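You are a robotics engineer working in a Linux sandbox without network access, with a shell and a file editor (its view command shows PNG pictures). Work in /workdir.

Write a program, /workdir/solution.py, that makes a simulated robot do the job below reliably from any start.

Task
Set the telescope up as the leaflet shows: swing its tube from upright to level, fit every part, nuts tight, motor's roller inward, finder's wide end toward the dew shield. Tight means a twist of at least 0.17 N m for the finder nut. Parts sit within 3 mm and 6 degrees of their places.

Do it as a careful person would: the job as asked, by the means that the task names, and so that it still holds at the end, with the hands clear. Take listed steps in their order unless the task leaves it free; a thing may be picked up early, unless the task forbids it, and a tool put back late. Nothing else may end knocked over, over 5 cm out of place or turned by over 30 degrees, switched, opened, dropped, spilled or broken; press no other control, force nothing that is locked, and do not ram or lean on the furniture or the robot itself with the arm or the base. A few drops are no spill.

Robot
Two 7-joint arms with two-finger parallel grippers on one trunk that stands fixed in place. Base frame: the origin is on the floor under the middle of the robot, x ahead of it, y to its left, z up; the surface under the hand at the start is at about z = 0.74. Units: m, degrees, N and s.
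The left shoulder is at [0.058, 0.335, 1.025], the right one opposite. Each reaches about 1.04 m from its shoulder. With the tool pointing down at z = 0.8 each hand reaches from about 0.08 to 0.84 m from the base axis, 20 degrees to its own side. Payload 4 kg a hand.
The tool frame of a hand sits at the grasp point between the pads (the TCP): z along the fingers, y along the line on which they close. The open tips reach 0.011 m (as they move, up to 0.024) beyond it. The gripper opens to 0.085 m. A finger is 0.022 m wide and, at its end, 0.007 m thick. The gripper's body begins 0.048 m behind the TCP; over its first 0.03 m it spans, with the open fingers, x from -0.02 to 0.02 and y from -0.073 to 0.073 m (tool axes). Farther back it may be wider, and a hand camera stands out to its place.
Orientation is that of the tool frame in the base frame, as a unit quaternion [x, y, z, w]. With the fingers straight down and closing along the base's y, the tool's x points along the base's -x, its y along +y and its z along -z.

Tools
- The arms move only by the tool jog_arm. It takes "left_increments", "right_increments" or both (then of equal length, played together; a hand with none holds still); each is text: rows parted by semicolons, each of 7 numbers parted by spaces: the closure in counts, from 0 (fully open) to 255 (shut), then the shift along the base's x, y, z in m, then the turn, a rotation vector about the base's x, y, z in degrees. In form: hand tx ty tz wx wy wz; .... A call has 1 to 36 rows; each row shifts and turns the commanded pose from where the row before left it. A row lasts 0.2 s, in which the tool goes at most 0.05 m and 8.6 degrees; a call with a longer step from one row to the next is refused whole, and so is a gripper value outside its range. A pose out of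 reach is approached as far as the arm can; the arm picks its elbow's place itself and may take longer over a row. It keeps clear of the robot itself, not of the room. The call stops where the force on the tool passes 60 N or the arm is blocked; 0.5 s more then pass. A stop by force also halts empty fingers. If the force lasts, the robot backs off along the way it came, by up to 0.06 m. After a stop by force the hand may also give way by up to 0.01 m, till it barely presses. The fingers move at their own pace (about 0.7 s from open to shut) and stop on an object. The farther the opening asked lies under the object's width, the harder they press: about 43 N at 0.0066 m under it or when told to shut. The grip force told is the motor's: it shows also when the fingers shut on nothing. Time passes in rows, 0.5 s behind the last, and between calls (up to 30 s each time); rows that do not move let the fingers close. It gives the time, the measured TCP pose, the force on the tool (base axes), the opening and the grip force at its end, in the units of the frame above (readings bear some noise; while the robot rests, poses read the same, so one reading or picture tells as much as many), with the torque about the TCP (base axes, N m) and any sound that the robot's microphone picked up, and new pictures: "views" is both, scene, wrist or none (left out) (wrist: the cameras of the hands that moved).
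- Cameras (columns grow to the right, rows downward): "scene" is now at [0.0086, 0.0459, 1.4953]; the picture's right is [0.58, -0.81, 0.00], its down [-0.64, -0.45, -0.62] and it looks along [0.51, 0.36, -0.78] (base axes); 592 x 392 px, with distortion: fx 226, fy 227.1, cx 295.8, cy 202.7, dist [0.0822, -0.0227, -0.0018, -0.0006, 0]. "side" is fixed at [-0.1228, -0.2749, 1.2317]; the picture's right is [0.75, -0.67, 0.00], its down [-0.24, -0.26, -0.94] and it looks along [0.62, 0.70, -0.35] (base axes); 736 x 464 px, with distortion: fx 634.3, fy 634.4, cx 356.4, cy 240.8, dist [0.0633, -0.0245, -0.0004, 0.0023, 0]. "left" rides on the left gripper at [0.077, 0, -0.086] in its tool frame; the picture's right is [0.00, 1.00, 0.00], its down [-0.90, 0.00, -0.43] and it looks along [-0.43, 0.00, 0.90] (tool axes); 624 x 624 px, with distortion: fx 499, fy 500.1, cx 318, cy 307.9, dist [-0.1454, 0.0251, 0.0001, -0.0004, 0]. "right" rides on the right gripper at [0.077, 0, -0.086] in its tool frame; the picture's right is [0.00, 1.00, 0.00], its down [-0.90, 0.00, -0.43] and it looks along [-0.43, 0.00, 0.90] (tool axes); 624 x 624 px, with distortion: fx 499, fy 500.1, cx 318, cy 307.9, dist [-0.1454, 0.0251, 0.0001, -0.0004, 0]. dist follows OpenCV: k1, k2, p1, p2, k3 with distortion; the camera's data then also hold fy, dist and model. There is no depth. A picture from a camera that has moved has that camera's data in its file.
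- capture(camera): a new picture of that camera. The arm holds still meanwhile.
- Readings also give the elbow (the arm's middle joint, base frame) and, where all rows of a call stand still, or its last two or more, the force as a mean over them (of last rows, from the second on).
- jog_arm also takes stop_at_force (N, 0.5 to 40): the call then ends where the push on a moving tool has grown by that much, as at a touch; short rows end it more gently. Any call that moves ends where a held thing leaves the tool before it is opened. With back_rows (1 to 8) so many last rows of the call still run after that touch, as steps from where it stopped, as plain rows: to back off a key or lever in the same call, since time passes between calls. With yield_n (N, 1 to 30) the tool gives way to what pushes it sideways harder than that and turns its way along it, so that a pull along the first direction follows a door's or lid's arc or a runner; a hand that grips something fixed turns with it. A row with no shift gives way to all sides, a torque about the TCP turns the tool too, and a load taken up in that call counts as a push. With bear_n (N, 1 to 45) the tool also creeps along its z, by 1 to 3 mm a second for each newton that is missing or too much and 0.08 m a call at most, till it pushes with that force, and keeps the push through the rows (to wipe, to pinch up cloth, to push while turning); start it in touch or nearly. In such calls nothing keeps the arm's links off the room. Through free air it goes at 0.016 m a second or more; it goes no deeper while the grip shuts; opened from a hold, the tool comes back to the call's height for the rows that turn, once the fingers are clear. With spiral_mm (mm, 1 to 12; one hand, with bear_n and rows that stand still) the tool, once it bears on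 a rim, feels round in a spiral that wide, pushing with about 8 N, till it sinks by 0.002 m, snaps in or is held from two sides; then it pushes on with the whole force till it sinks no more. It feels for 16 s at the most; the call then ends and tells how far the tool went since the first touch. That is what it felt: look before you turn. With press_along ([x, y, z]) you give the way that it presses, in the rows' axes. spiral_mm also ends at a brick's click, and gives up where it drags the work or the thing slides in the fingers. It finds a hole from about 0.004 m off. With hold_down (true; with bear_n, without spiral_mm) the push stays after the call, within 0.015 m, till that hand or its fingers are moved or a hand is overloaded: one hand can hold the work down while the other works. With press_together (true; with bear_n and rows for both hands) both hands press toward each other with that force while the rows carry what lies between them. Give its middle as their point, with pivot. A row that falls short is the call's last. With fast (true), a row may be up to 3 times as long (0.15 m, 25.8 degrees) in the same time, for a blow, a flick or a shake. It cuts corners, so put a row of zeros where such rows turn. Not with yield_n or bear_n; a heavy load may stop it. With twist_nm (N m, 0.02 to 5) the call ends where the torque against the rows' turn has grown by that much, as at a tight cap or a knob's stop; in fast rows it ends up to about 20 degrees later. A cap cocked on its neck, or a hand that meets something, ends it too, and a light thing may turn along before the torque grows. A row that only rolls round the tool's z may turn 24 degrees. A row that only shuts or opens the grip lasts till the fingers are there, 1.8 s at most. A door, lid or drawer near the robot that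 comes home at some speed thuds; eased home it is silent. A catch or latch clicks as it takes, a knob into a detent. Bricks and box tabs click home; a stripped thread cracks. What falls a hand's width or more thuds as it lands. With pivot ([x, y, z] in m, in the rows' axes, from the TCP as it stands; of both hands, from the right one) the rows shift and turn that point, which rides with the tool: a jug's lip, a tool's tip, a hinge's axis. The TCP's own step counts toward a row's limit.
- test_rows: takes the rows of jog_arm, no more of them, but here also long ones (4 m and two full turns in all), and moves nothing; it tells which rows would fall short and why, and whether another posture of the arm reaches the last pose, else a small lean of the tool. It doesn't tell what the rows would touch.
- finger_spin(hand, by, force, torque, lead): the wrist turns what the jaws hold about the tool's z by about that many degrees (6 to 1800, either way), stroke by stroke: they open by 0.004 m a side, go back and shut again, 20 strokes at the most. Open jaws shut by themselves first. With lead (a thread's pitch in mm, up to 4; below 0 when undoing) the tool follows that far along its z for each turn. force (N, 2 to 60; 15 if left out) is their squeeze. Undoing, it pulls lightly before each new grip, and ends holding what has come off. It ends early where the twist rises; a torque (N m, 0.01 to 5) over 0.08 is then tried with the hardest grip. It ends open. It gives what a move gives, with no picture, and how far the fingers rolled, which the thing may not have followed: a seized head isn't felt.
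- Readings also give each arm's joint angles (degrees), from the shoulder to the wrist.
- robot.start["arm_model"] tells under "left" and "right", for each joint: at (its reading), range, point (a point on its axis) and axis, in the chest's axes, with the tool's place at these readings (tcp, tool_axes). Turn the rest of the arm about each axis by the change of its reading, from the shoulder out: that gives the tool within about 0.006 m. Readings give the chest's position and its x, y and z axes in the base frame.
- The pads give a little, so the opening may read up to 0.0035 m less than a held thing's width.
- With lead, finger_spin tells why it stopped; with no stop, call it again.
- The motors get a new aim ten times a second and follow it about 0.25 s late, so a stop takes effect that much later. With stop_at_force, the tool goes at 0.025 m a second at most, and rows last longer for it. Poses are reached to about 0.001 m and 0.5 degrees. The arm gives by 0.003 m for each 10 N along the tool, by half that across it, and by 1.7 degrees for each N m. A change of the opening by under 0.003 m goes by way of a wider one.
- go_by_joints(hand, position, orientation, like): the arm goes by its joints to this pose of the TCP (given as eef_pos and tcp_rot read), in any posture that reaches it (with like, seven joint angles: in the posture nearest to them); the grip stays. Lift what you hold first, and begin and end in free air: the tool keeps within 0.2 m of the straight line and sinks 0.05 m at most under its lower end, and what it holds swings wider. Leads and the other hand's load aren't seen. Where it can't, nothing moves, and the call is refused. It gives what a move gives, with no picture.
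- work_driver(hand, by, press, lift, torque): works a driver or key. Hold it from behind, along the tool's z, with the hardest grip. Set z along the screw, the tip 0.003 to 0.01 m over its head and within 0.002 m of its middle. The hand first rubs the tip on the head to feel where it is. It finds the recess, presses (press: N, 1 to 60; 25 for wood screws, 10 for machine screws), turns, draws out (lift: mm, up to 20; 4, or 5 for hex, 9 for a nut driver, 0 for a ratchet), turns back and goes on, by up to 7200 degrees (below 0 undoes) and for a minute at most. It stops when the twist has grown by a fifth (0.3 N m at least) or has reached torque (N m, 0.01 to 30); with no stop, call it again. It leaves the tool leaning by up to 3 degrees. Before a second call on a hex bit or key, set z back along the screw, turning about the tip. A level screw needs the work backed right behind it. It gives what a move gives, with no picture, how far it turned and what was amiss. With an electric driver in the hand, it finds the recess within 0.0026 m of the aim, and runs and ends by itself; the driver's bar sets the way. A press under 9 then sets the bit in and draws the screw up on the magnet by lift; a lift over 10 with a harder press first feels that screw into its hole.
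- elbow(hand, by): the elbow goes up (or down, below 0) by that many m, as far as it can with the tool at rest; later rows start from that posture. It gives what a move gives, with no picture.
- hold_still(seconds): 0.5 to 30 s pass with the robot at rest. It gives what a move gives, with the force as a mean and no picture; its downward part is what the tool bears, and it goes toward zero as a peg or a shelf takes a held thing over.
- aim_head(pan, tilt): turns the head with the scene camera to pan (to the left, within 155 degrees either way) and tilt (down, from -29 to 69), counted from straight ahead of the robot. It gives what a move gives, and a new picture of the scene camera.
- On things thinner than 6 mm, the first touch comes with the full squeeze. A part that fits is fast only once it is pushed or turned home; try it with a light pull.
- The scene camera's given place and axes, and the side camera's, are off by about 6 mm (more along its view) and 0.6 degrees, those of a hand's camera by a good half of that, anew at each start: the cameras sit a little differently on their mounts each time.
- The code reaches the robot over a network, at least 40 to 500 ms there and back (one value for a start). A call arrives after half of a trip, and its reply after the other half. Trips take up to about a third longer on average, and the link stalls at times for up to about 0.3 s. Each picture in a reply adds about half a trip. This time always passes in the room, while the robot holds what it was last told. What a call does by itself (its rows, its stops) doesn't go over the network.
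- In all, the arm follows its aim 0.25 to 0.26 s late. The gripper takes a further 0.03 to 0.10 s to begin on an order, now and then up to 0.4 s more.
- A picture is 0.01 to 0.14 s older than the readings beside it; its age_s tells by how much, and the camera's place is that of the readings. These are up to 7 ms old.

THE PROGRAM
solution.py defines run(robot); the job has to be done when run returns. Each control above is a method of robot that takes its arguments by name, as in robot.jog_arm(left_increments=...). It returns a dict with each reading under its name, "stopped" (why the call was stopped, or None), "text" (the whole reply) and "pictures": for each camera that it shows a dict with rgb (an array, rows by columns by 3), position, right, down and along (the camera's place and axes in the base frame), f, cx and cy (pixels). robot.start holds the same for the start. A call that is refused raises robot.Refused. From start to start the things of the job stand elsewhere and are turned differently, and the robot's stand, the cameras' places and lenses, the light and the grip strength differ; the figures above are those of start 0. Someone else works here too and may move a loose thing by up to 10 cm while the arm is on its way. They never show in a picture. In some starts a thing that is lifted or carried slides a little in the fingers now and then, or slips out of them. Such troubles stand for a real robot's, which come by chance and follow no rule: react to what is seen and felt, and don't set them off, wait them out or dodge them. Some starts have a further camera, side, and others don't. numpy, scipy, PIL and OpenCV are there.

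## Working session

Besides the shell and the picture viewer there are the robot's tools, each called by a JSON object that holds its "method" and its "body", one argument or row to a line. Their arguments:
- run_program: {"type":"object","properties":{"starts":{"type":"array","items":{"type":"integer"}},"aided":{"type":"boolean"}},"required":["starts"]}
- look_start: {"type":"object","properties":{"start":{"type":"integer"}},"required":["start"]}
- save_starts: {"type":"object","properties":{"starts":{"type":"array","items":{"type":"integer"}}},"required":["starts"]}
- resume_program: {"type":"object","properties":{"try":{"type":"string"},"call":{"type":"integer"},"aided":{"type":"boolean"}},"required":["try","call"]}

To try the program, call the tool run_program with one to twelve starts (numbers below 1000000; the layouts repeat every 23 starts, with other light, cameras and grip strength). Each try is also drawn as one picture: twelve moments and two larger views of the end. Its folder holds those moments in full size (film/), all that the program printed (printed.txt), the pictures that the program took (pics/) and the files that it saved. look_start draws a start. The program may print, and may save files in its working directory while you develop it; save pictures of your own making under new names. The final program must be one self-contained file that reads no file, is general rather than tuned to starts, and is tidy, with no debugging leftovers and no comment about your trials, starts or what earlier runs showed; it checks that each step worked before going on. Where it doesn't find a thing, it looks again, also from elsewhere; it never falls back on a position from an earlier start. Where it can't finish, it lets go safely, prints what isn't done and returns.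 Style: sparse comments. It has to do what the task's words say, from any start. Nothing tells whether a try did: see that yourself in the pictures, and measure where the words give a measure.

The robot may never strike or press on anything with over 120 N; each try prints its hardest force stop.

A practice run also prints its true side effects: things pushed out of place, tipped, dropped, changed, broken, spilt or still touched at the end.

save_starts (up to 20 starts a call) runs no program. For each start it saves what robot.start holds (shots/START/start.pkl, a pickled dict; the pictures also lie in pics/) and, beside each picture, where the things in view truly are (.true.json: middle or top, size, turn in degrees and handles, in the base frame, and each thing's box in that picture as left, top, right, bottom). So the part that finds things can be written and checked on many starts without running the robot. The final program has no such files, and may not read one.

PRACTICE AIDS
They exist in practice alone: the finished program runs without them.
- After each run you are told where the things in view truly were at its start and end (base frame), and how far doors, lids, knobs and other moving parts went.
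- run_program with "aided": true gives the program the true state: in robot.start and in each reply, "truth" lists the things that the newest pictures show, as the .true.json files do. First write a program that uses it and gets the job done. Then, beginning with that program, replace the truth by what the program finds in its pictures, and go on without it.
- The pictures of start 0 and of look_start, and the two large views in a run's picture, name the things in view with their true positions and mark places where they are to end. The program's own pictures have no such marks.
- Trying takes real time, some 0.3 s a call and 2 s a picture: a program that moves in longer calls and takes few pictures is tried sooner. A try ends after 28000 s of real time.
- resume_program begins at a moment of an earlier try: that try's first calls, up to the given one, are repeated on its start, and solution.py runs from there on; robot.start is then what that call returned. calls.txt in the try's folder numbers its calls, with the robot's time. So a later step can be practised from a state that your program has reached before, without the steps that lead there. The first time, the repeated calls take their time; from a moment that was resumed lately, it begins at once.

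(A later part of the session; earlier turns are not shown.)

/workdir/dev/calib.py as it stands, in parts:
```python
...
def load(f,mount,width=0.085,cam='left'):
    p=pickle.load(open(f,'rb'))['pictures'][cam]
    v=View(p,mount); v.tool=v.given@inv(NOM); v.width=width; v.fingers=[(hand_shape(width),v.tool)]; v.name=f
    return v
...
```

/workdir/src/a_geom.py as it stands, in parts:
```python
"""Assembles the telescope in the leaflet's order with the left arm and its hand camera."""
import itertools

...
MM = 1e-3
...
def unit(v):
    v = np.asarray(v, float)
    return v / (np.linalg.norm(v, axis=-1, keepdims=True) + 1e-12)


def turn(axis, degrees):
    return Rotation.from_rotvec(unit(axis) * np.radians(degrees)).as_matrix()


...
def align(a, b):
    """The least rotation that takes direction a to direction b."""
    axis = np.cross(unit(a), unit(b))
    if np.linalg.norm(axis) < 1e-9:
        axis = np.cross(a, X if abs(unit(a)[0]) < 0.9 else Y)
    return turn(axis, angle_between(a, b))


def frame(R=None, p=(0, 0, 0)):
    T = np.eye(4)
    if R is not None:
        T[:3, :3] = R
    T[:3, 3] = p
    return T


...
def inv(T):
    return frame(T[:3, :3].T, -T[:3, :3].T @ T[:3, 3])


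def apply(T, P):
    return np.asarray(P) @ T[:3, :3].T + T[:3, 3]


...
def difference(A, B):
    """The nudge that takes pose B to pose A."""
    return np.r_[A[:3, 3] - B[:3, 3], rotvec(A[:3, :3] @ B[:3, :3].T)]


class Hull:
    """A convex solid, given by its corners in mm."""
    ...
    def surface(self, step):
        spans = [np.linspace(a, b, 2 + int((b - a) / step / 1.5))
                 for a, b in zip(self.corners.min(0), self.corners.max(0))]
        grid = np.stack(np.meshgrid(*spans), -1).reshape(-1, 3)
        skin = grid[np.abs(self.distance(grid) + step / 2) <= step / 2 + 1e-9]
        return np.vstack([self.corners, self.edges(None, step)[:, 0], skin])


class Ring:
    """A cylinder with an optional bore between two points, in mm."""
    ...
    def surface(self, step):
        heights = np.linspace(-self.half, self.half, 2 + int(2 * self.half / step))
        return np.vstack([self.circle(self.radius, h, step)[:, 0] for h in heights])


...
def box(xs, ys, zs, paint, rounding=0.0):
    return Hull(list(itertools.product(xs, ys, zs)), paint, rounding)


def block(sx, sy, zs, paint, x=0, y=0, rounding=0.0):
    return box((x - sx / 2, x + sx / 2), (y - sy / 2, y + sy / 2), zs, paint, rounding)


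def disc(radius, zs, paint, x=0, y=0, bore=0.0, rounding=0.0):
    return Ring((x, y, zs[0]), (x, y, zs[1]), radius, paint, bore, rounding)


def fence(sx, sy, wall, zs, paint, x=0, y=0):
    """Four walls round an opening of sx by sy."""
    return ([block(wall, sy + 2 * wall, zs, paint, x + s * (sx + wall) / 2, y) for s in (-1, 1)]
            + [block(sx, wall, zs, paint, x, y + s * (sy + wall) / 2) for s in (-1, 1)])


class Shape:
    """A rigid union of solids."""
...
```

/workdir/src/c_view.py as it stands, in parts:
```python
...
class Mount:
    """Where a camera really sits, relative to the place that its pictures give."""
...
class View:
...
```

```bash
cd /workdir; cat > src/b_model.py <<'E'


# ---------------------------------------------------------------- models, in mm

def finger_tip(width):
    """How far the finger tips reach beyond the TCP at this opening, in m."""
    return np.sqrt(0.0575 ** 2 - (width / 2 - 0.0057) ** 2) - 0.0332


def prism(half, outline, paint):
    return Hull([(x, y, z) for x in (-half, half) for y, z in outline], paint)


def rod_x(xs, radius, paint, z=0, bore=0.0, rounding=0.0):
    return Ring((xs[0], 0, z), (xs[1], 0, z), radius, paint, bore, rounding)


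def rod_y(ys, radius, paint, rounding=0.0):
    return Ring((0, ys[0], 0), (0, ys[1], 0), radius, paint, 0, rounding)


@functools.lru_cache(maxsize=None)
def hand_at(opening):
    """The fingers at an opening in whole mm, and balls that cover the whole hand and wrist."""
    w, t = opening / 2, finger_tip(opening * MM) / MM
    knuckle = (69 - 0.2 * (42.5 - w), -88 + 0.55 * (42.5 - w))
    pad = ((w, t), (w + 7, t), (w + 12, t - 22), (w + 12, t - 37.5), (w, t - 37.5))
    follower = ((w + 1, t - 37), (w + 14, t - 33), (w + 31, t - 47), (w + 31, t - 58), (w + 1, t - 52))
    links = ((w + 1, t - 43), (w + 12, t - 39), (w + 31, t - 52), knuckle, (30, -92), (6, -78))
    pads, others = [], [box((-20, 20), (-35, 35), (-97, -60), 'hand')]
    for s in (-1, 1):
        pads.append(prism(11, [(s * y, z) for y, z in pad], 'hand'))
        others += [prism(half, [(s * y, z) for y, z in side], 'hand') for half, side in ((14, follower), (19.5, links))]
    bulk = [box((63, 99), (-17, 17), (-111, -77), 'hand'), box((35, 70), (-8, 8), (-124, -98), 'hand'),
            box((35, 80), (-47, 47), (-163, -133), 'hand'), box((-55, -29), (-14, 14), (-118, -79), 'hand'),
            disc(38, (-135, -96), 'hand')]
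    groups = [(np.vstack([s.surface(step * MM) for s in solids]), radius)
              for solids, step, radius in ((pads, 5, 0), (others, 10, 2), (bulk, 12, 5))]
    groups.append((np.outer(np.arange(-150, -310, -15), Z) * MM, 47))
    return (Shape(pads + others), np.vstack([P for P, _ in groups]),
            np.concatenate([np.full(len(P), r * MM) for P, r in groups]))


def hand_shape(width):
    return hand_at(int(round(width / MM)))[0]


# The stand's frame: origin under the middle of its plate, x away from its front, y along the level tube to its rear.
BLUE_CUP, GREEN_CUP, KEYPAD_TRAY, BATTERY_TRAY, MOTOR_TRAY = (-48, -70), (-48, -128), (-47.6, -4.1), (-47.6, 128.4), (-38.3, 52.7)
PLATE, MOTOR_FLOOR, PIVOT = 16, 178.5, (40, 0, 200)
STAND = Shape(
    [block(180, 320, (0, PLATE), 'slate', rounding=2),
     disc(20, (PLATE, 42), 'blue', *BLUE_CUP, 16.7, 0.8), disc(20, (PLATE, 42), 'green', *GREEN_CUP, 16.7, 0.8),
     block(24, 24, (PLATE, 174), 'slate', *MOTOR_TRAY, 1.5), block(45.5, 49.6, (174, MOTOR_FLOOR), 'slate', *MOTOR_TRAY)]
    + fence(72, 42.5, 3, (PLATE, 23), 'black', *KEYPAD_TRAY) + fence(60, 35.6, 3, (PLATE, 26), 'black', *BATTERY_TRAY)
    + fence(39.5, 43.6, 3, (MOTOR_FLOOR, 186.3), 'slate', *MOTOR_TRAY)
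    + [Hull([(x, s * y, z) for x in xs for s in (-1, 1) for y, z in ((40, PLATE), (19, 204), (9, 215))], 'slate')
       for xs in ((-2, 6), (74, 82))])

# The tube's frame: origin at the pivot, with the stand's axes when the tube is level.
STUD, PEG, DIAGONAL, RAIL, PEG_FOOT, FLANGE, CELL_END = 48, -95, 145, 30, 28, -120, -160
TUBE = Shape(
    [rod_y((96, -115), 24, 'white'), rod_y((-115, FLANGE), 28.7, 'black', 1), rod_y((FLANGE, CELL_END), 25.2, 'black', 1.5),
     rod_x((-52, -46), 44.7, 'brass', rounding=1), rod_y((96, 103), 25, 'black'), rod_y((103, 127), 15.4, 'steel'),
     rod_x((-30, 30), 9, 'black', -15), block(23.4, 123.5, (20, RAIL), 'black', rounding=1),
     block(23.4, 25.6, (20, PEG_FOOT), 'black', 0, PEG, 1), disc(3.9, (PEG_FOOT, 56), 'steel', 0, PEG, rounding=1.5),
     disc(3, (RAIL, 49), 'steel', 0, STUD), disc(3, (RAIL, 49), 'steel', 0, -STUD),
     Hull([(x, y, z) for x in (-19, 19) for y, z in ((127, 21), (165, 21), (165, 11), (137, -18), (127, -18))], 'black'),
     disc(19.8, (21, 45), 'steel', 0, DIAGONAL, 16.3, 0.8)]
    + [rod_y((y - 7.6, y + 7.6), 26.2, 'black', 0.8) for y in (-STUD, 0, STUD)])

# The board under the stand with its cradle and socket, and the room, in the stand's first frame.
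BOARD_TOP = 9
BOARD = Shape([block(320, 720, (-BOARD_TOP, 0), 'wood', -45, 0), block(40, 50, (0, 9), 'wood', 70, 265),
               block(17, 27, (0, 12), 'wood', -40, 265)])
TABLE = Shape([box((-330, 450), (-1500, 900), (-60, -BOARD_TOP), 'wood')])


def eyepiece(height, paint):
    return Shape([disc(15.85, (0, 22), 'steel', rounding=1), disc(18, (22, height - 6), paint, rounding=1.4),
                  disc(16.9, (height - 6, height), 'black', bore=11)])


KEYPAD = Shape([block(70, 40, (0, 20), 'white', rounding=4.2)]
               + [disc(3.9, (20, 21), 'red', x, y) for x, y in ((13, 0), (-13, 0), (0, 11), (0, -11))])
BATTERY = Shape([block(58, 34, (0, 34), 'yellow', rounding=3.2)])
MOTOR = Shape([block(22, 42, (0, 42), 'black', rounding=3.5), rod_x((19, 25), 2.5, 'steel', 21),
               rod_x((25, 33), 7, 'orange', 21, rounding=1)]
              + [block(8, 42, (0, 42), 'alloy', x, rounding=3) for x in (-15, 15)])
DEW_SHIELD = Shape([rod_x((-30, 30), 29.3, 'black', bore=26, rounding=0.5)])
COUNTERWEIGHT = Shape([disc(16, (0, 22), 'steel', bore=4.4, rounding=0.6)])
BRACKET = Shape([block(122, 24, (0, 6), 'orange', rounding=0.6)] + fence(21, 11, 3, (6, 29), 'orange')
                + [disc(3.5, (5.8, 6.02), 'hole', s * STUD) for s in (-1, 1)])
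NUT = Shape([disc(7.5, (0, 4), 'brass', bore=3), disc(12.5, (4, 14.5), 'brass', bore=3, rounding=0.5)])
FINDER = Shape([block(20, 10, (0, 24), 'black', rounding=1), rod_x((-40.3, 22), 10.2, 'white', 32, rounding=0.9),
                rod_x((22, 44.3), 13.2, 'black', 32, rounding=0.9), rod_x((-52.4, -40.3), 6.8, 'black', 32, rounding=0.9)])
BARLOW = Shape([disc(15.85, (0, 23), 'steel', rounding=1), disc(19.7, (23, 37), 'black'),
                disc(19.7, (37, 60), 'black', bore=16.2)])
E
sed -i 's/^import itertools/import functools\nimport itertools/' src/a_geom.py
cat > src/e_arm.py <<'E'


# ---------------------------------------------------------------- the arm

class Trouble(Exception):
    """A step did not work."""


class Dropped(Trouble):
    """The held part left the fingers."""


class Kinematics:
    def __init__(self, start, side):
        model = start['arm_model'][side]
        chest = frame(np.array(start['chest axes'], float).T, start['chest position'])
        self.zero = np.radians(model['at'])
        self.limits = np.radians(np.array(model['range']) + np.outer([8, 8, 8, 4, 8, 5, 8], [1, -1]))
        self.limits[3, 0] = np.radians(22)
        self.points, self.axes = apply(chest, model['point']), unit(np.array(model['axis']) @ chest[:3, :3].T)
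        self.tool = chest @ frame(Rotation.from_matrix(np.array(model['tool_axes']).T).as_matrix(), model['tcp'])
        self.cross = np.array([np.cross(a, np.eye(3)).T for a in self.axes])
        self.shoulder = self.points[1]

    def chain(self, Q):
        """Joint points, joint axes and tool poses for rows of joint angles."""
        n = len(Q)
        R, t = np.tile(np.eye(3), (n, 1, 1)), np.zeros((n, 3))
        points, axes = np.empty((n, 7, 3)), np.empty((n, 7, 3))
        for j, K in enumerate(self.cross):
            points[:, j], axes[:, j] = R @ self.points[j] + t, R @ self.axes[j]
            a = (Q[:, j] - self.zero[j])[:, None, None]
            R = R @ (np.eye(3) + np.sin(a) * K + (1 - np.cos(a)) * (K @ K))
            t = points[:, j] - R @ self.points[j]
        tools = np.tile(np.eye(4), (n, 1, 1))
        tools[:, :3, :3], tools[:, :3, 3] = R @ self.tool[:3, :3], R @ self.tool[:3, 3] + t
        return points, axes, tools

    def settle(self, T, Q, rounds=20):
        """From each row of Q, the joint angles that reach T with the third joint kept; and which do."""
        Q, free = np.array(Q, float), [0, 1, 3, 4, 5, 6]
        for _ in range(rounds):
            points, axes, tools = self.chain(Q)
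            error = np.c_[T[:3, 3] - tools[:, :3, 3],
                          0.3 * Rotation.from_matrix(T[:3, :3] @ tools[:, :3, :3].transpose(0, 2, 1)).as_rotvec()]
            reached = np.abs(error).max(1) < 1e-4
            if reached.all():
                break
            J = np.concatenate([np.cross(axes, tools[:, None, :3, 3] - points), 0.3 * axes], 2)[:, free]
            step = np.linalg.solve(J @ J.transpose(0, 2, 1) + 1e-4 * np.eye(6), J @ error[..., None])[..., 0]
            Q[:, free] += step / np.maximum(1, np.abs(step).max(1, keepdims=True) / 0.7)
        return Q, reached

    def allowed(self, Q):
        return ((Q >= self.limits[:, 0]) & (Q <= self.limits[:, 1])).all(-1)

    def strain(self, Q):
        room = np.minimum(Q - self.limits[:, 0], self.limits[:, 1] - Q)
        straight_wrist = np.maximum(0, 1 - np.abs(Q[..., 5]) / 0.35)
        return (np.abs(Q[..., 2]) + 0.4 * np.abs(Q[..., 4]) + 1.5 * straight_wrist + (Q[..., 5] < 0)
                + (np.maximum(0, 1 - room / 0.3) ** 2).sum(-1))

    def postures(self, T):
        """Joint angles that reach T with the elbow up, the easiest first."""
        wrist = T[:3, 3] - 0.31 * T[:3, 2] - self.shoulder
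        reach = np.linalg.norm(wrist)
        if not 0.245 < reach < 0.73:
            return []
        bend = np.arccos(np.clip((reach ** 2 - 0.42 ** 2 - 0.314 ** 2) / (2 * 0.42 * 0.314), -1, 1))
        lean = np.arccos(wrist[2] / reach) - np.arcsin(0.314 * np.sin(bend) / reach)
        seeds = np.array([[-np.arctan2(wrist[1], wrist[0]), lean, swivel, bend, 0, 0.9, 0]
                          for swivel in (0, -0.5, 0.5, -1, 1)])
        _, axes, tools = self.chain(seeds)
        for seed, axis, tool in zip(seeds, axes, tools):
            x = align(T[:3, 2], tool[:3, 2]) @ T[:3, 0]
            seed[6] = np.arctan2(np.cross(tool[:3, 0], x) @ axis[6], tool[:3, 0] @ x)
        Q, reached = self.settle(T, seeds)
        Q = np.vstack([Q[reached], Q[reached] * [1, 1, 1, 1, 1, -1, 1] + np.pi * np.array([0, 0, 0, 0, 1, 0, 1])])
        Q = (Q + np.pi) % (2 * np.pi) - np.pi
        Q = Q[self.allowed(Q) & (np.abs(Q[:, 4]) < 2.1)]
        return list(Q[np.argsort(self.strain(Q))])

    def near(self, T, q):
        """The joint angles for T that continue from q, or None."""
        Q, reached = self.settle(T, [q])
        return Q[0] if reached[0] and self.allowed(Q[0]) and np.abs(Q[0] - q).max() < 1.2 else None


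def closure(width):
    return int(np.clip(round(np.interp(width, [0.0001, 0.0284, 0.0524, 0.085], [255, 170, 100, 0])), 0, 255))


class Arm:
    """The left arm's readings and plain moves."""

    def __init__(self, robot):
        self.robot, self.reading = robot, dict(robot.start)
        self.kinematics = Kinematics(robot.start, 'left')
        self.mount = Mount()
        self.camera = inv(self.tool) @ View(robot.start['pictures']['left'], self.mount).given
        self.grip = closure(self.width)

    @property
    def tool(self):
        return frame(Rotation.from_quat(self.reading['left_tcp_rot']).as_matrix(), self.reading['left_eef_pos'])

    @property
    def joints(self):
        return np.radians(self.reading['left_joint angles'])

    @property
    def width(self):
        return self.reading['left_width']

    @property
    def force(self):
        return np.array(self.reading['left_wrist_force'])

    def call(self, control, **arguments):
        try:
            reply = getattr(self.robot, control)(**arguments)
        except self.robot.Refused as refusal:
            raise Trouble(f'{control} was refused: {refusal}')
        self.reading.update(reply)
        return reply

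    def rows(self, poses, pace, spin):
        rows, last = [], self.tool
        for T in poses:
            step = difference(T, last)
            step[3:] = np.degrees(step[3:])
            n = int(max(1, np.ceil(np.linalg.norm(step[:3]) / pace), np.ceil(np.linalg.norm(step[3:]) / spin)))
            rows += [f'{self.grip} ' + ' '.join(f'{v:.6f}' for v in step / n)] * n
            last = T
        return rows

    def jog(self, rows, **options):
        """Plays the rows; returns why they were stopped, or None."""
        for i in range(0, len(rows), 36):
            stopped = self.call('jog_arm', left_increments=';'.join(rows[i:i + 36]), **options)['stopped']
            if stopped:
                return stopped
        return None

    def follow(self, poses, pace=0.045, spin=8.4, **options):
        return self.jog(self.rows(poses, pace, spin), **options)

    def still(self, count):
        return [f'{self.grip} 0 0 0 0 0 0'] * count

    def set_grip(self, counts):
        self.grip = counts
        self.jog(self.still(1))

    def view(self):
        picture = self.robot.capture(camera='left')['pictures']['left']
        return View(picture, self.mount, self.tool, self.width)
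E
cat > dev/build.py <<'E'
import sys,glob
files=sorted(glob.glob('/workdir/src/[a-y]_*.py'))
src=''.join(open(f).read() for f in files)
open('/workdir/dev/lib.py','w').write("import os; os.environ['OMP_NUM_THREADS']=os.environ['OPENBLAS_NUM_THREADS']='1'\n"+src)
open('/workdir/solution.py','w').write(src+''.join('\n\n'+open(f).read() for f in sys.argv[1:]))
E
python3 dev/build.py; cd dev; python3 -c "
from lib import *
import pickle,time
s=pickle.load(open('../shots/0/start.pkl','rb')); K=Kinematics(s,'left')
for q,p in (([-28.3, 40.1, 17.2, 71.9, -36.9, 52.1, -121.6],[0.6527,0.6697,0.9619]),([84.7, 33.6, 63.3, 125.2, -47.0, 27.9, -170.3],[0.4182,0.1142,0.8617])):
    print(K.chain(np.radians([q]))[2][0][:3,3]-p)
DOWN=np.diag([-1.,1,-1]); t=time.time()
for p in ([0.5,0.4,0.8],[0.3,0.2,0.8],[0.7,0.6,0.78],[0.5,0.7,1.1]):
  for R in (DOWN,turn(Z,180)@DOWN,turn(Y,-40)@DOWN,turn(X,40)@turn(Z,90)@DOWN):
    Q=K.postures(frame(R,p)); print(p,len(Q),np.degrees(Q[0]).round() if Q else None)
print(time.time()-t, len(hand_at(40)[1]),len(STAND.points))
"
```

```text
[-9.91813741e-05  9.47056940e-04 -8.07542915e-05]
[-5.68451931e-05  2.15848548e-04  1.36645586e-05]
[0.5, 0.4, 0.8] 4 [  10.   39.   29.  106.  -27.   41. -146.]
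[0.5, 0.4, 0.8] 5 [ -9.  37.   0. 105.   0.  37.   9.]
[0.5, 0.4, 0.8] 0 None
[0.5, 0.4, 0.8] 7 [ 16.  47.   0. 104.  50.  54.  35.]
[0.3, 0.2, 0.8] 5 [ 28.  24.   0. 137.   0.  18. 152.]
[0.3, 0.2, 0.8] 6 [ 28.  24.   0. 137.   0.  18. -28.]
[0.3, 0.2, 0.8] 0 None
[0.3, 0.2, 0.8] 5 [ 54.  44.   0. 115.  26.  59.  15.]
[0.7, 0.6, 0.78] 4 [ -23.   69.    0.   37.    0.   74. -157.]
[0.7, 0.6, 0.78] 5 [-23.  69.   0.  37.   0.  74.  23.]
[0.7, 0.6, 0.78] 8 [-32.  53.   0.  92. -92.  20. -62.]
[0.7, 0.6, 0.78] 7 [-6. 66.  0. 58. 47. 61. 70.]
[0.5, 0.7, 1.1] 5 [ -40.   39.    0.   40.    0.  101. -140.]
[0.5, 0.7, 1.1] 5 [-40.  39.   0.  40.   0. 101.  40.]
[0.5, 0.7, 1.1] 6 [ -57.   19.    0.   86.  -40.   57. -106.]
[0.5, 0.7, 1.1] 6 [-21.  23.   0.  80.  41.  66.  98.]
0.03606557846069336 1144 2082
```

```bash
cd /workdir && ls -la src dev runs && cat src/a_geom.py
```

```text
dev:
total 92
drwxr-xr-x 2 agent agent  4096 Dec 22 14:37 .
drwxr-xr-x 8 agent agent  4096 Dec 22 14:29 ..
-rw-r--r-- 1 agent agent  1682 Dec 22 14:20 base0.py
-rw-r--r-- 1 agent agent   334 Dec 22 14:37 build.py
-rw-r--r-- 1 agent agent  4751 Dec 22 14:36 calib.py
-rw-r--r-- 1 agent agent  1015 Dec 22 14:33 fit2.py
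-rw-r--r-- 1 agent agent  2514 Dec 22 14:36 fit3.py
-rw-r--r-- 1 agent agent  3619 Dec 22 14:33 fit_parts.py
-rw-r--r-- 1 agent agent  2634 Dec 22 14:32 fit_stand.py
-rw-r--r-- 1 agent agent 28930 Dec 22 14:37 lib.py
-rw-r--r-- 1 agent agent  2167 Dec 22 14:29 meas.py
-rw-r--r-- 1 agent agent   967 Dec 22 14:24 mont.py
-rw-r--r-- 1 agent agent  1973 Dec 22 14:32 stand.pkl
-rw-r--r-- 1 agent agent  1953 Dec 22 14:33 stand2.pkl
-rw-r--r-- 1 agent agent   692 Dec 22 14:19 tab.py

runs:
total 24
drwxr-xr-x 6 agent agent 4096 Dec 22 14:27 .
drwxr-xr-x 8 agent agent 4096 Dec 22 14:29 ..
drwxr-xr-x 3 agent agent 4096 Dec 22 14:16 002_start1
drwxr-xr-x 4 agent agent 4096 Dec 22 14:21 004_start0
drwxr-xr-x 4 agent agent 4096 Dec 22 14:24 005_start0
drwxr-xr-x 4 agent agent 4096 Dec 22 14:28 006_start0

src:
total 44
drwxr-xr-x 2 agent agent  4096 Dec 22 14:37 .
drwxr-xr-x 8 agent agent  4096 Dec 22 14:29 ..
-rw-r--r-- 1 agent agent 10073 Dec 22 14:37 a_geom.py
-rw-r--r-- 1 agent agent  5976 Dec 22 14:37 b_model.py
-rw-r--r-- 1 agent agent  6024 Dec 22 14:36 c_view.py
-rw-r--r-- 1 agent agent  6777 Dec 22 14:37 e_arm.py
"""Assembles the telescope in the leaflet's order with the left arm and its hand camera."""
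import functools
import itertools

import cv2
import numpy as np
from scipy.spatial import ConvexHull
from scipy.spatial.transform import Rotation

MM = 1e-3
X, Y, Z = np.eye(3)


# ---------------------------------------------------------------- geometry

def unit(v):
    v = np.asarray(v, float)
    return v / (np.linalg.norm(v, axis=-1, keepdims=True) + 1e-12)


def turn(axis, degrees):
    return Rotation.from_rotvec(unit(axis) * np.radians(degrees)).as_matrix()


def rotvec(R):
    return Rotation.from_matrix(R[:3, :3]).as_rotvec()


def angle_between(a, b):
    return np.degrees(np.arccos(np.clip(unit(a) @ unit(b), -1, 1)))


def align(a, b):
    """The least rotation that takes direction a to direction b."""
    axis = np.cross(unit(a), unit(b))
    if np.linalg.norm(axis) < 1e-9:
        axis = np.cross(a, X if abs(unit(a)[0]) < 0.9 else Y)
    return turn(axis, angle_between(a, b))


def frame(R=None, p=(0, 0, 0)):
    T = np.eye(4)
    if R is not None:
        T[:3, :3] = R
    T[:3, 3] = p
    return T


def shift(x, y, z):
    return frame(None, np.array([x, y, z]) * MM)


def inv(T):
    return frame(T[:3, :3].T, -T[:3, :3].T @ T[:3, 3])


def apply(T, P):
    return np.asarray(P) @ T[:3, :3].T + T[:3, 3]


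def moved(T, d):
    return frame(T[:3, :3], T[:3, 3] + d)


def nudged(T, x):
    """T shifted by x[:3] and turned about its own origin by the rotation vector x[3:]."""
    return frame(Rotation.from_rotvec(x[3:]).as_matrix() @ T[:3, :3], T[:3, 3] + x[:3])


def difference(A, B):
    """The nudge that takes pose B to pose A."""
    return np.r_[A[:3, 3] - B[:3, 3], rotvec(A[:3, :3] @ B[:3, :3].T)]


class Hull:
    """A convex solid, given by its corners in mm."""

    def __init__(self, corners, paint, rounding=0.0):
        self.corners = np.array(corners, float) * MM
        self.paint, self.rounding = paint, rounding * MM
        planes = ConvexHull(self.corners).equations
        planes = planes[~np.tril(np.abs(planes[:, None] - planes).max(2) < 1e-6, -1).any(1)]
        self.normals, self.offsets = planes[:, :3], -planes[:, 3]
        on = np.abs(self.corners @ self.normals.T - self.offsets) < 1e-7
        self.lines = [(*self.corners[[i, j]], *self.normals[on[i] & on[j]][:2])
                      for i, j in itertools.combinations(range(len(on)), 2) if (on[i] & on[j]).sum() >= 2]
        self.middle = self.corners.mean(0)
        self.reach = np.linalg.norm(self.corners - self.middle, axis=1).max()

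    def distance(self, P):
        return (P @ self.normals.T - self.offsets).max(-1)

    def cast(self, eye, rays):
        slope = rays @ self.normals.T
        t = (self.offsets - self.normals @ eye) / np.where(np.abs(slope) < 1e-9, 1e-9, slope)
        entries = np.where(slope <= -1e-9, t, -np.inf)
        near, far = entries.max(1), np.where(slope > -1e-9, t, np.inf).min(1)
        return np.where((near < far) & (near > 0), near, np.inf), self.normals[entries.argmax(1)]

    def edges(self, eye, step):
        return np.vstack([line_samples(step, *line) for line in self.lines])

    def surface(self, step):
        spans = [np.linspace(a, b, 2 + int((b - a) / step / 1.5))
                 for a, b in zip(self.corners.min(0), self.corners.max(0))]
        grid = np.stack(np.meshgrid(*spans), -1).reshape(-1, 3)
        skin = grid[np.abs(self.distance(grid) + step / 2) <= step / 2 + 1e-9]
        return np.vstack([self.corners, self.edges(None, step)[:, 0], skin])


class Ring:
    """A cylinder with an optional bore between two points, in mm."""

    def __init__(self, a, b, radius, paint, bore=0.0, rounding=0.0):
        a, b = np.array(a, float) * MM, np.array(b, float) * MM
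        self.paint, self.radius, self.bore, self.rounding = paint, radius * MM, bore * MM, rounding * MM
        self.middle, self.half = (a + b) / 2, np.linalg.norm(b - a) / 2
        self.axes = align(Z, b - a)
        self.reach = np.hypot(self.half, self.radius)

    def distance(self, P):
        Q = (P - self.middle) @ self.axes
        r, z = np.hypot(Q[..., 0], Q[..., 1]) - self.radius, np.abs(Q[..., 2]) - self.half
        return np.hypot(np.maximum(r, 0), np.maximum(z, 0)) + np.minimum(np.maximum(r, z), 0)

    def cast(self, eye, rays):
        o, d = (eye - self.middle) @ self.axes, rays @ self.axes
        a, b = d[:, 0] ** 2 + d[:, 1] ** 2 + 1e-12, d[:, :2] @ o[:2]

        def span(radius):
            root = b * b - a * (o[:2] @ o[:2] - radius ** 2)
            half = np.sqrt(np.maximum(root, 0))
            return np.where(root > 0, (-b - half) / a, np.inf), (-b + half) / a

        dz = np.where(np.abs(d[:, 2]) < 1e-9, 1e-9, d[:, 2])
        low, high = (-self.half - o[2]) / dz, (self.half - o[2]) / dz
        wall_in, wall_out = span(self.radius)
        cap = np.minimum(low, high)
        t, far = np.maximum(cap, wall_in), np.minimum(np.maximum(low, high), wall_out)
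        side = np.where(wall_in > cap, 1.0, 0.0)
        if self.bore:
            bore_in, bore_out = span(self.bore)
            inside = (bore_in < t) & (t < bore_out)
            t, side = np.where(inside, bore_out, t), np.where(inside, -1.0, side)
        hit = (t < far) & (t > 0)
        radial = unit((o + d * np.where(hit, t, 0)[:, None]) * [1, 1, 0])
        normal = np.where(side[:, None] == 0, -np.sign(dz)[:, None] * Z, side[:, None] * radial)
        return np.where(hit, t, np.inf), normal @ self.axes.T

    def circle(self, radius, height, step, side=1):
        a = np.linspace(0, 2 * np.pi, max(12, int(2 * np.pi * radius / step)), endpoint=False)
        out = np.stack([np.cos(a), np.sin(a), 0 * a], 1)
        samples = np.stack([radius * out + height * Z, np.cross(Z, out), side * out, 0 * out + np.sign(height) * Z], 1)
        return samples @ self.axes.T + np.outer([1, 0, 0, 0], self.middle)

    def edges(self, eye, step):
        found = [self.circle(r, h, step, side) for r, side in ((self.radius, 1), (self.bore, -1)) if r
                 for h in (-self.half, self.half)]
        o = (eye - self.middle) @ self.axes
        spread = np.arccos(min(1, self.radius / (np.hypot(o[0], o[1]) + 1e-9)))
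        for a in np.arctan2(o[1], o[0]) + np.array([-spread, spread]) if spread else ():
            ends = [self.axes @ [self.radius * np.cos(a), self.radius * np.sin(a), h] + self.middle
                    for h in (-self.half, self.half)]
            found.append(line_samples(step, *ends, 0 * Z, 0 * Z))
        return np.vstack(found)

    def surface(self, step):
        heights = np.linspace(-self.half, self.half, 2 + int(2 * self.half / step))
        return np.vstack([self.circle(self.radius, h, step)[:, 0] for h in heights])


def line_samples(step, a, b, normal_1, normal_2):
    """Along an edge: point, tangent and the normals of the two faces that meet there."""
    n = max(1, int(np.linalg.norm(b - a) / step))
    samples = np.tile([a, unit(b - a), normal_1, normal_2], (n, 1, 1))
    samples[:, 0] += np.outer((np.arange(n) + 0.5) / n, b - a)
    return samples


def box(xs, ys, zs, paint, rounding=0.0):
    return Hull(list(itertools.product(xs, ys, zs)), paint, rounding)


def block(sx, sy, zs, paint, x=0, y=0, rounding=0.0):
    return box((x - sx / 2, x + sx / 2), (y - sy / 2, y + sy / 2), zs, paint, rounding)


def disc(radius, zs, paint, x=0, y=0, bore=0.0, rounding=0.0):
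    return Ring((x, y, zs[0]), (x, y, zs[1]), radius, paint, bore, rounding)


def fence(sx, sy, wall, zs, paint, x=0, y=0):
    """Four walls round an opening of sx by sy."""
    return ([block(wall, sy + 2 * wall, zs, paint, x + s * (sx + wall) / 2, y) for s in (-1, 1)]
            + [block(sx, wall, zs, paint, x, y + s * (sy + wall) / 2) for s in (-1, 1)])


class Shape:
    """A rigid union of solids."""

    def __init__(self, solids):
        self.solids = solids
        self.paints = np.array([s.paint for s in solids] + [''])
        self.points = np.vstack([s.surface(max(6 * MM, s.reach / 8)) for s in solids])
        self.middle = (self.points.min(0) + self.points.max(0)) / 2
        self.reach = np.linalg.norm(self.points - self.middle, axis=1).max()

    def edges(self, eye, step):
        """Edge samples seen from the eye: sharp points, tangents and where the rounded edge shows."""
        found = [s.edges(eye, step) for s in self.solids]
        rounding = np.repeat([s.rounding for s in self.solids], [len(f) for f in found])[:, None]
        P, tangent, a, b = np.vstack(found).transpose(1, 0, 2)
        facing_a, facing_b = (a * (eye - P)).sum(1, keepdims=True), (b * (eye - P)).sum(1, keepdims=True)
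        bulge = unit(np.where(facing_a * facing_b < 0, np.abs(facing_b) * a + np.abs(facing_a) * b, a + b))
        return P, tangent, P + rounding * (bulge - a - b)

    def cast(self, T, eye, rays):
        """Depth, solid index and normal of what each ray meets first."""
        eye, rays = apply(inv(T), eye), rays @ T[:3, :3]
        depth, index, normal = np.full(len(rays), np.inf), np.full(len(rays), -1), np.zeros_like(rays)
        for i, solid in enumerate(self.solids):
            to = solid.middle - eye
            near = np.flatnonzero(to @ to - np.maximum(rays @ to, 0) ** 2 < solid.reach ** 2)
            if len(near):
                t, n = solid.cast(eye, rays[near])
                first = t < depth[near]
                near = near[first]
                depth[near], index[near], normal[near] = t[first], i, n[first]
        return depth, index, normal @ T[:3, :3].T

    def clearance(self, T, P, radii, cap):
        """The least gap between the shape at T and the balls at P, up to cap."""
        P = apply(inv(T), P)
        near = np.linalg.norm(P - self.middle, axis=1) - radii < self.reach + cap
        P, radii = P[near], radii[near]
        for solid in self.solids if len(P) else ():
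            near = np.linalg.norm(P - solid.middle, axis=1) - radii < solid.reach + cap
            if near.any():
                cap = min(cap, (solid.distance(P[near]) - radii[near]).min())
        return cap
```

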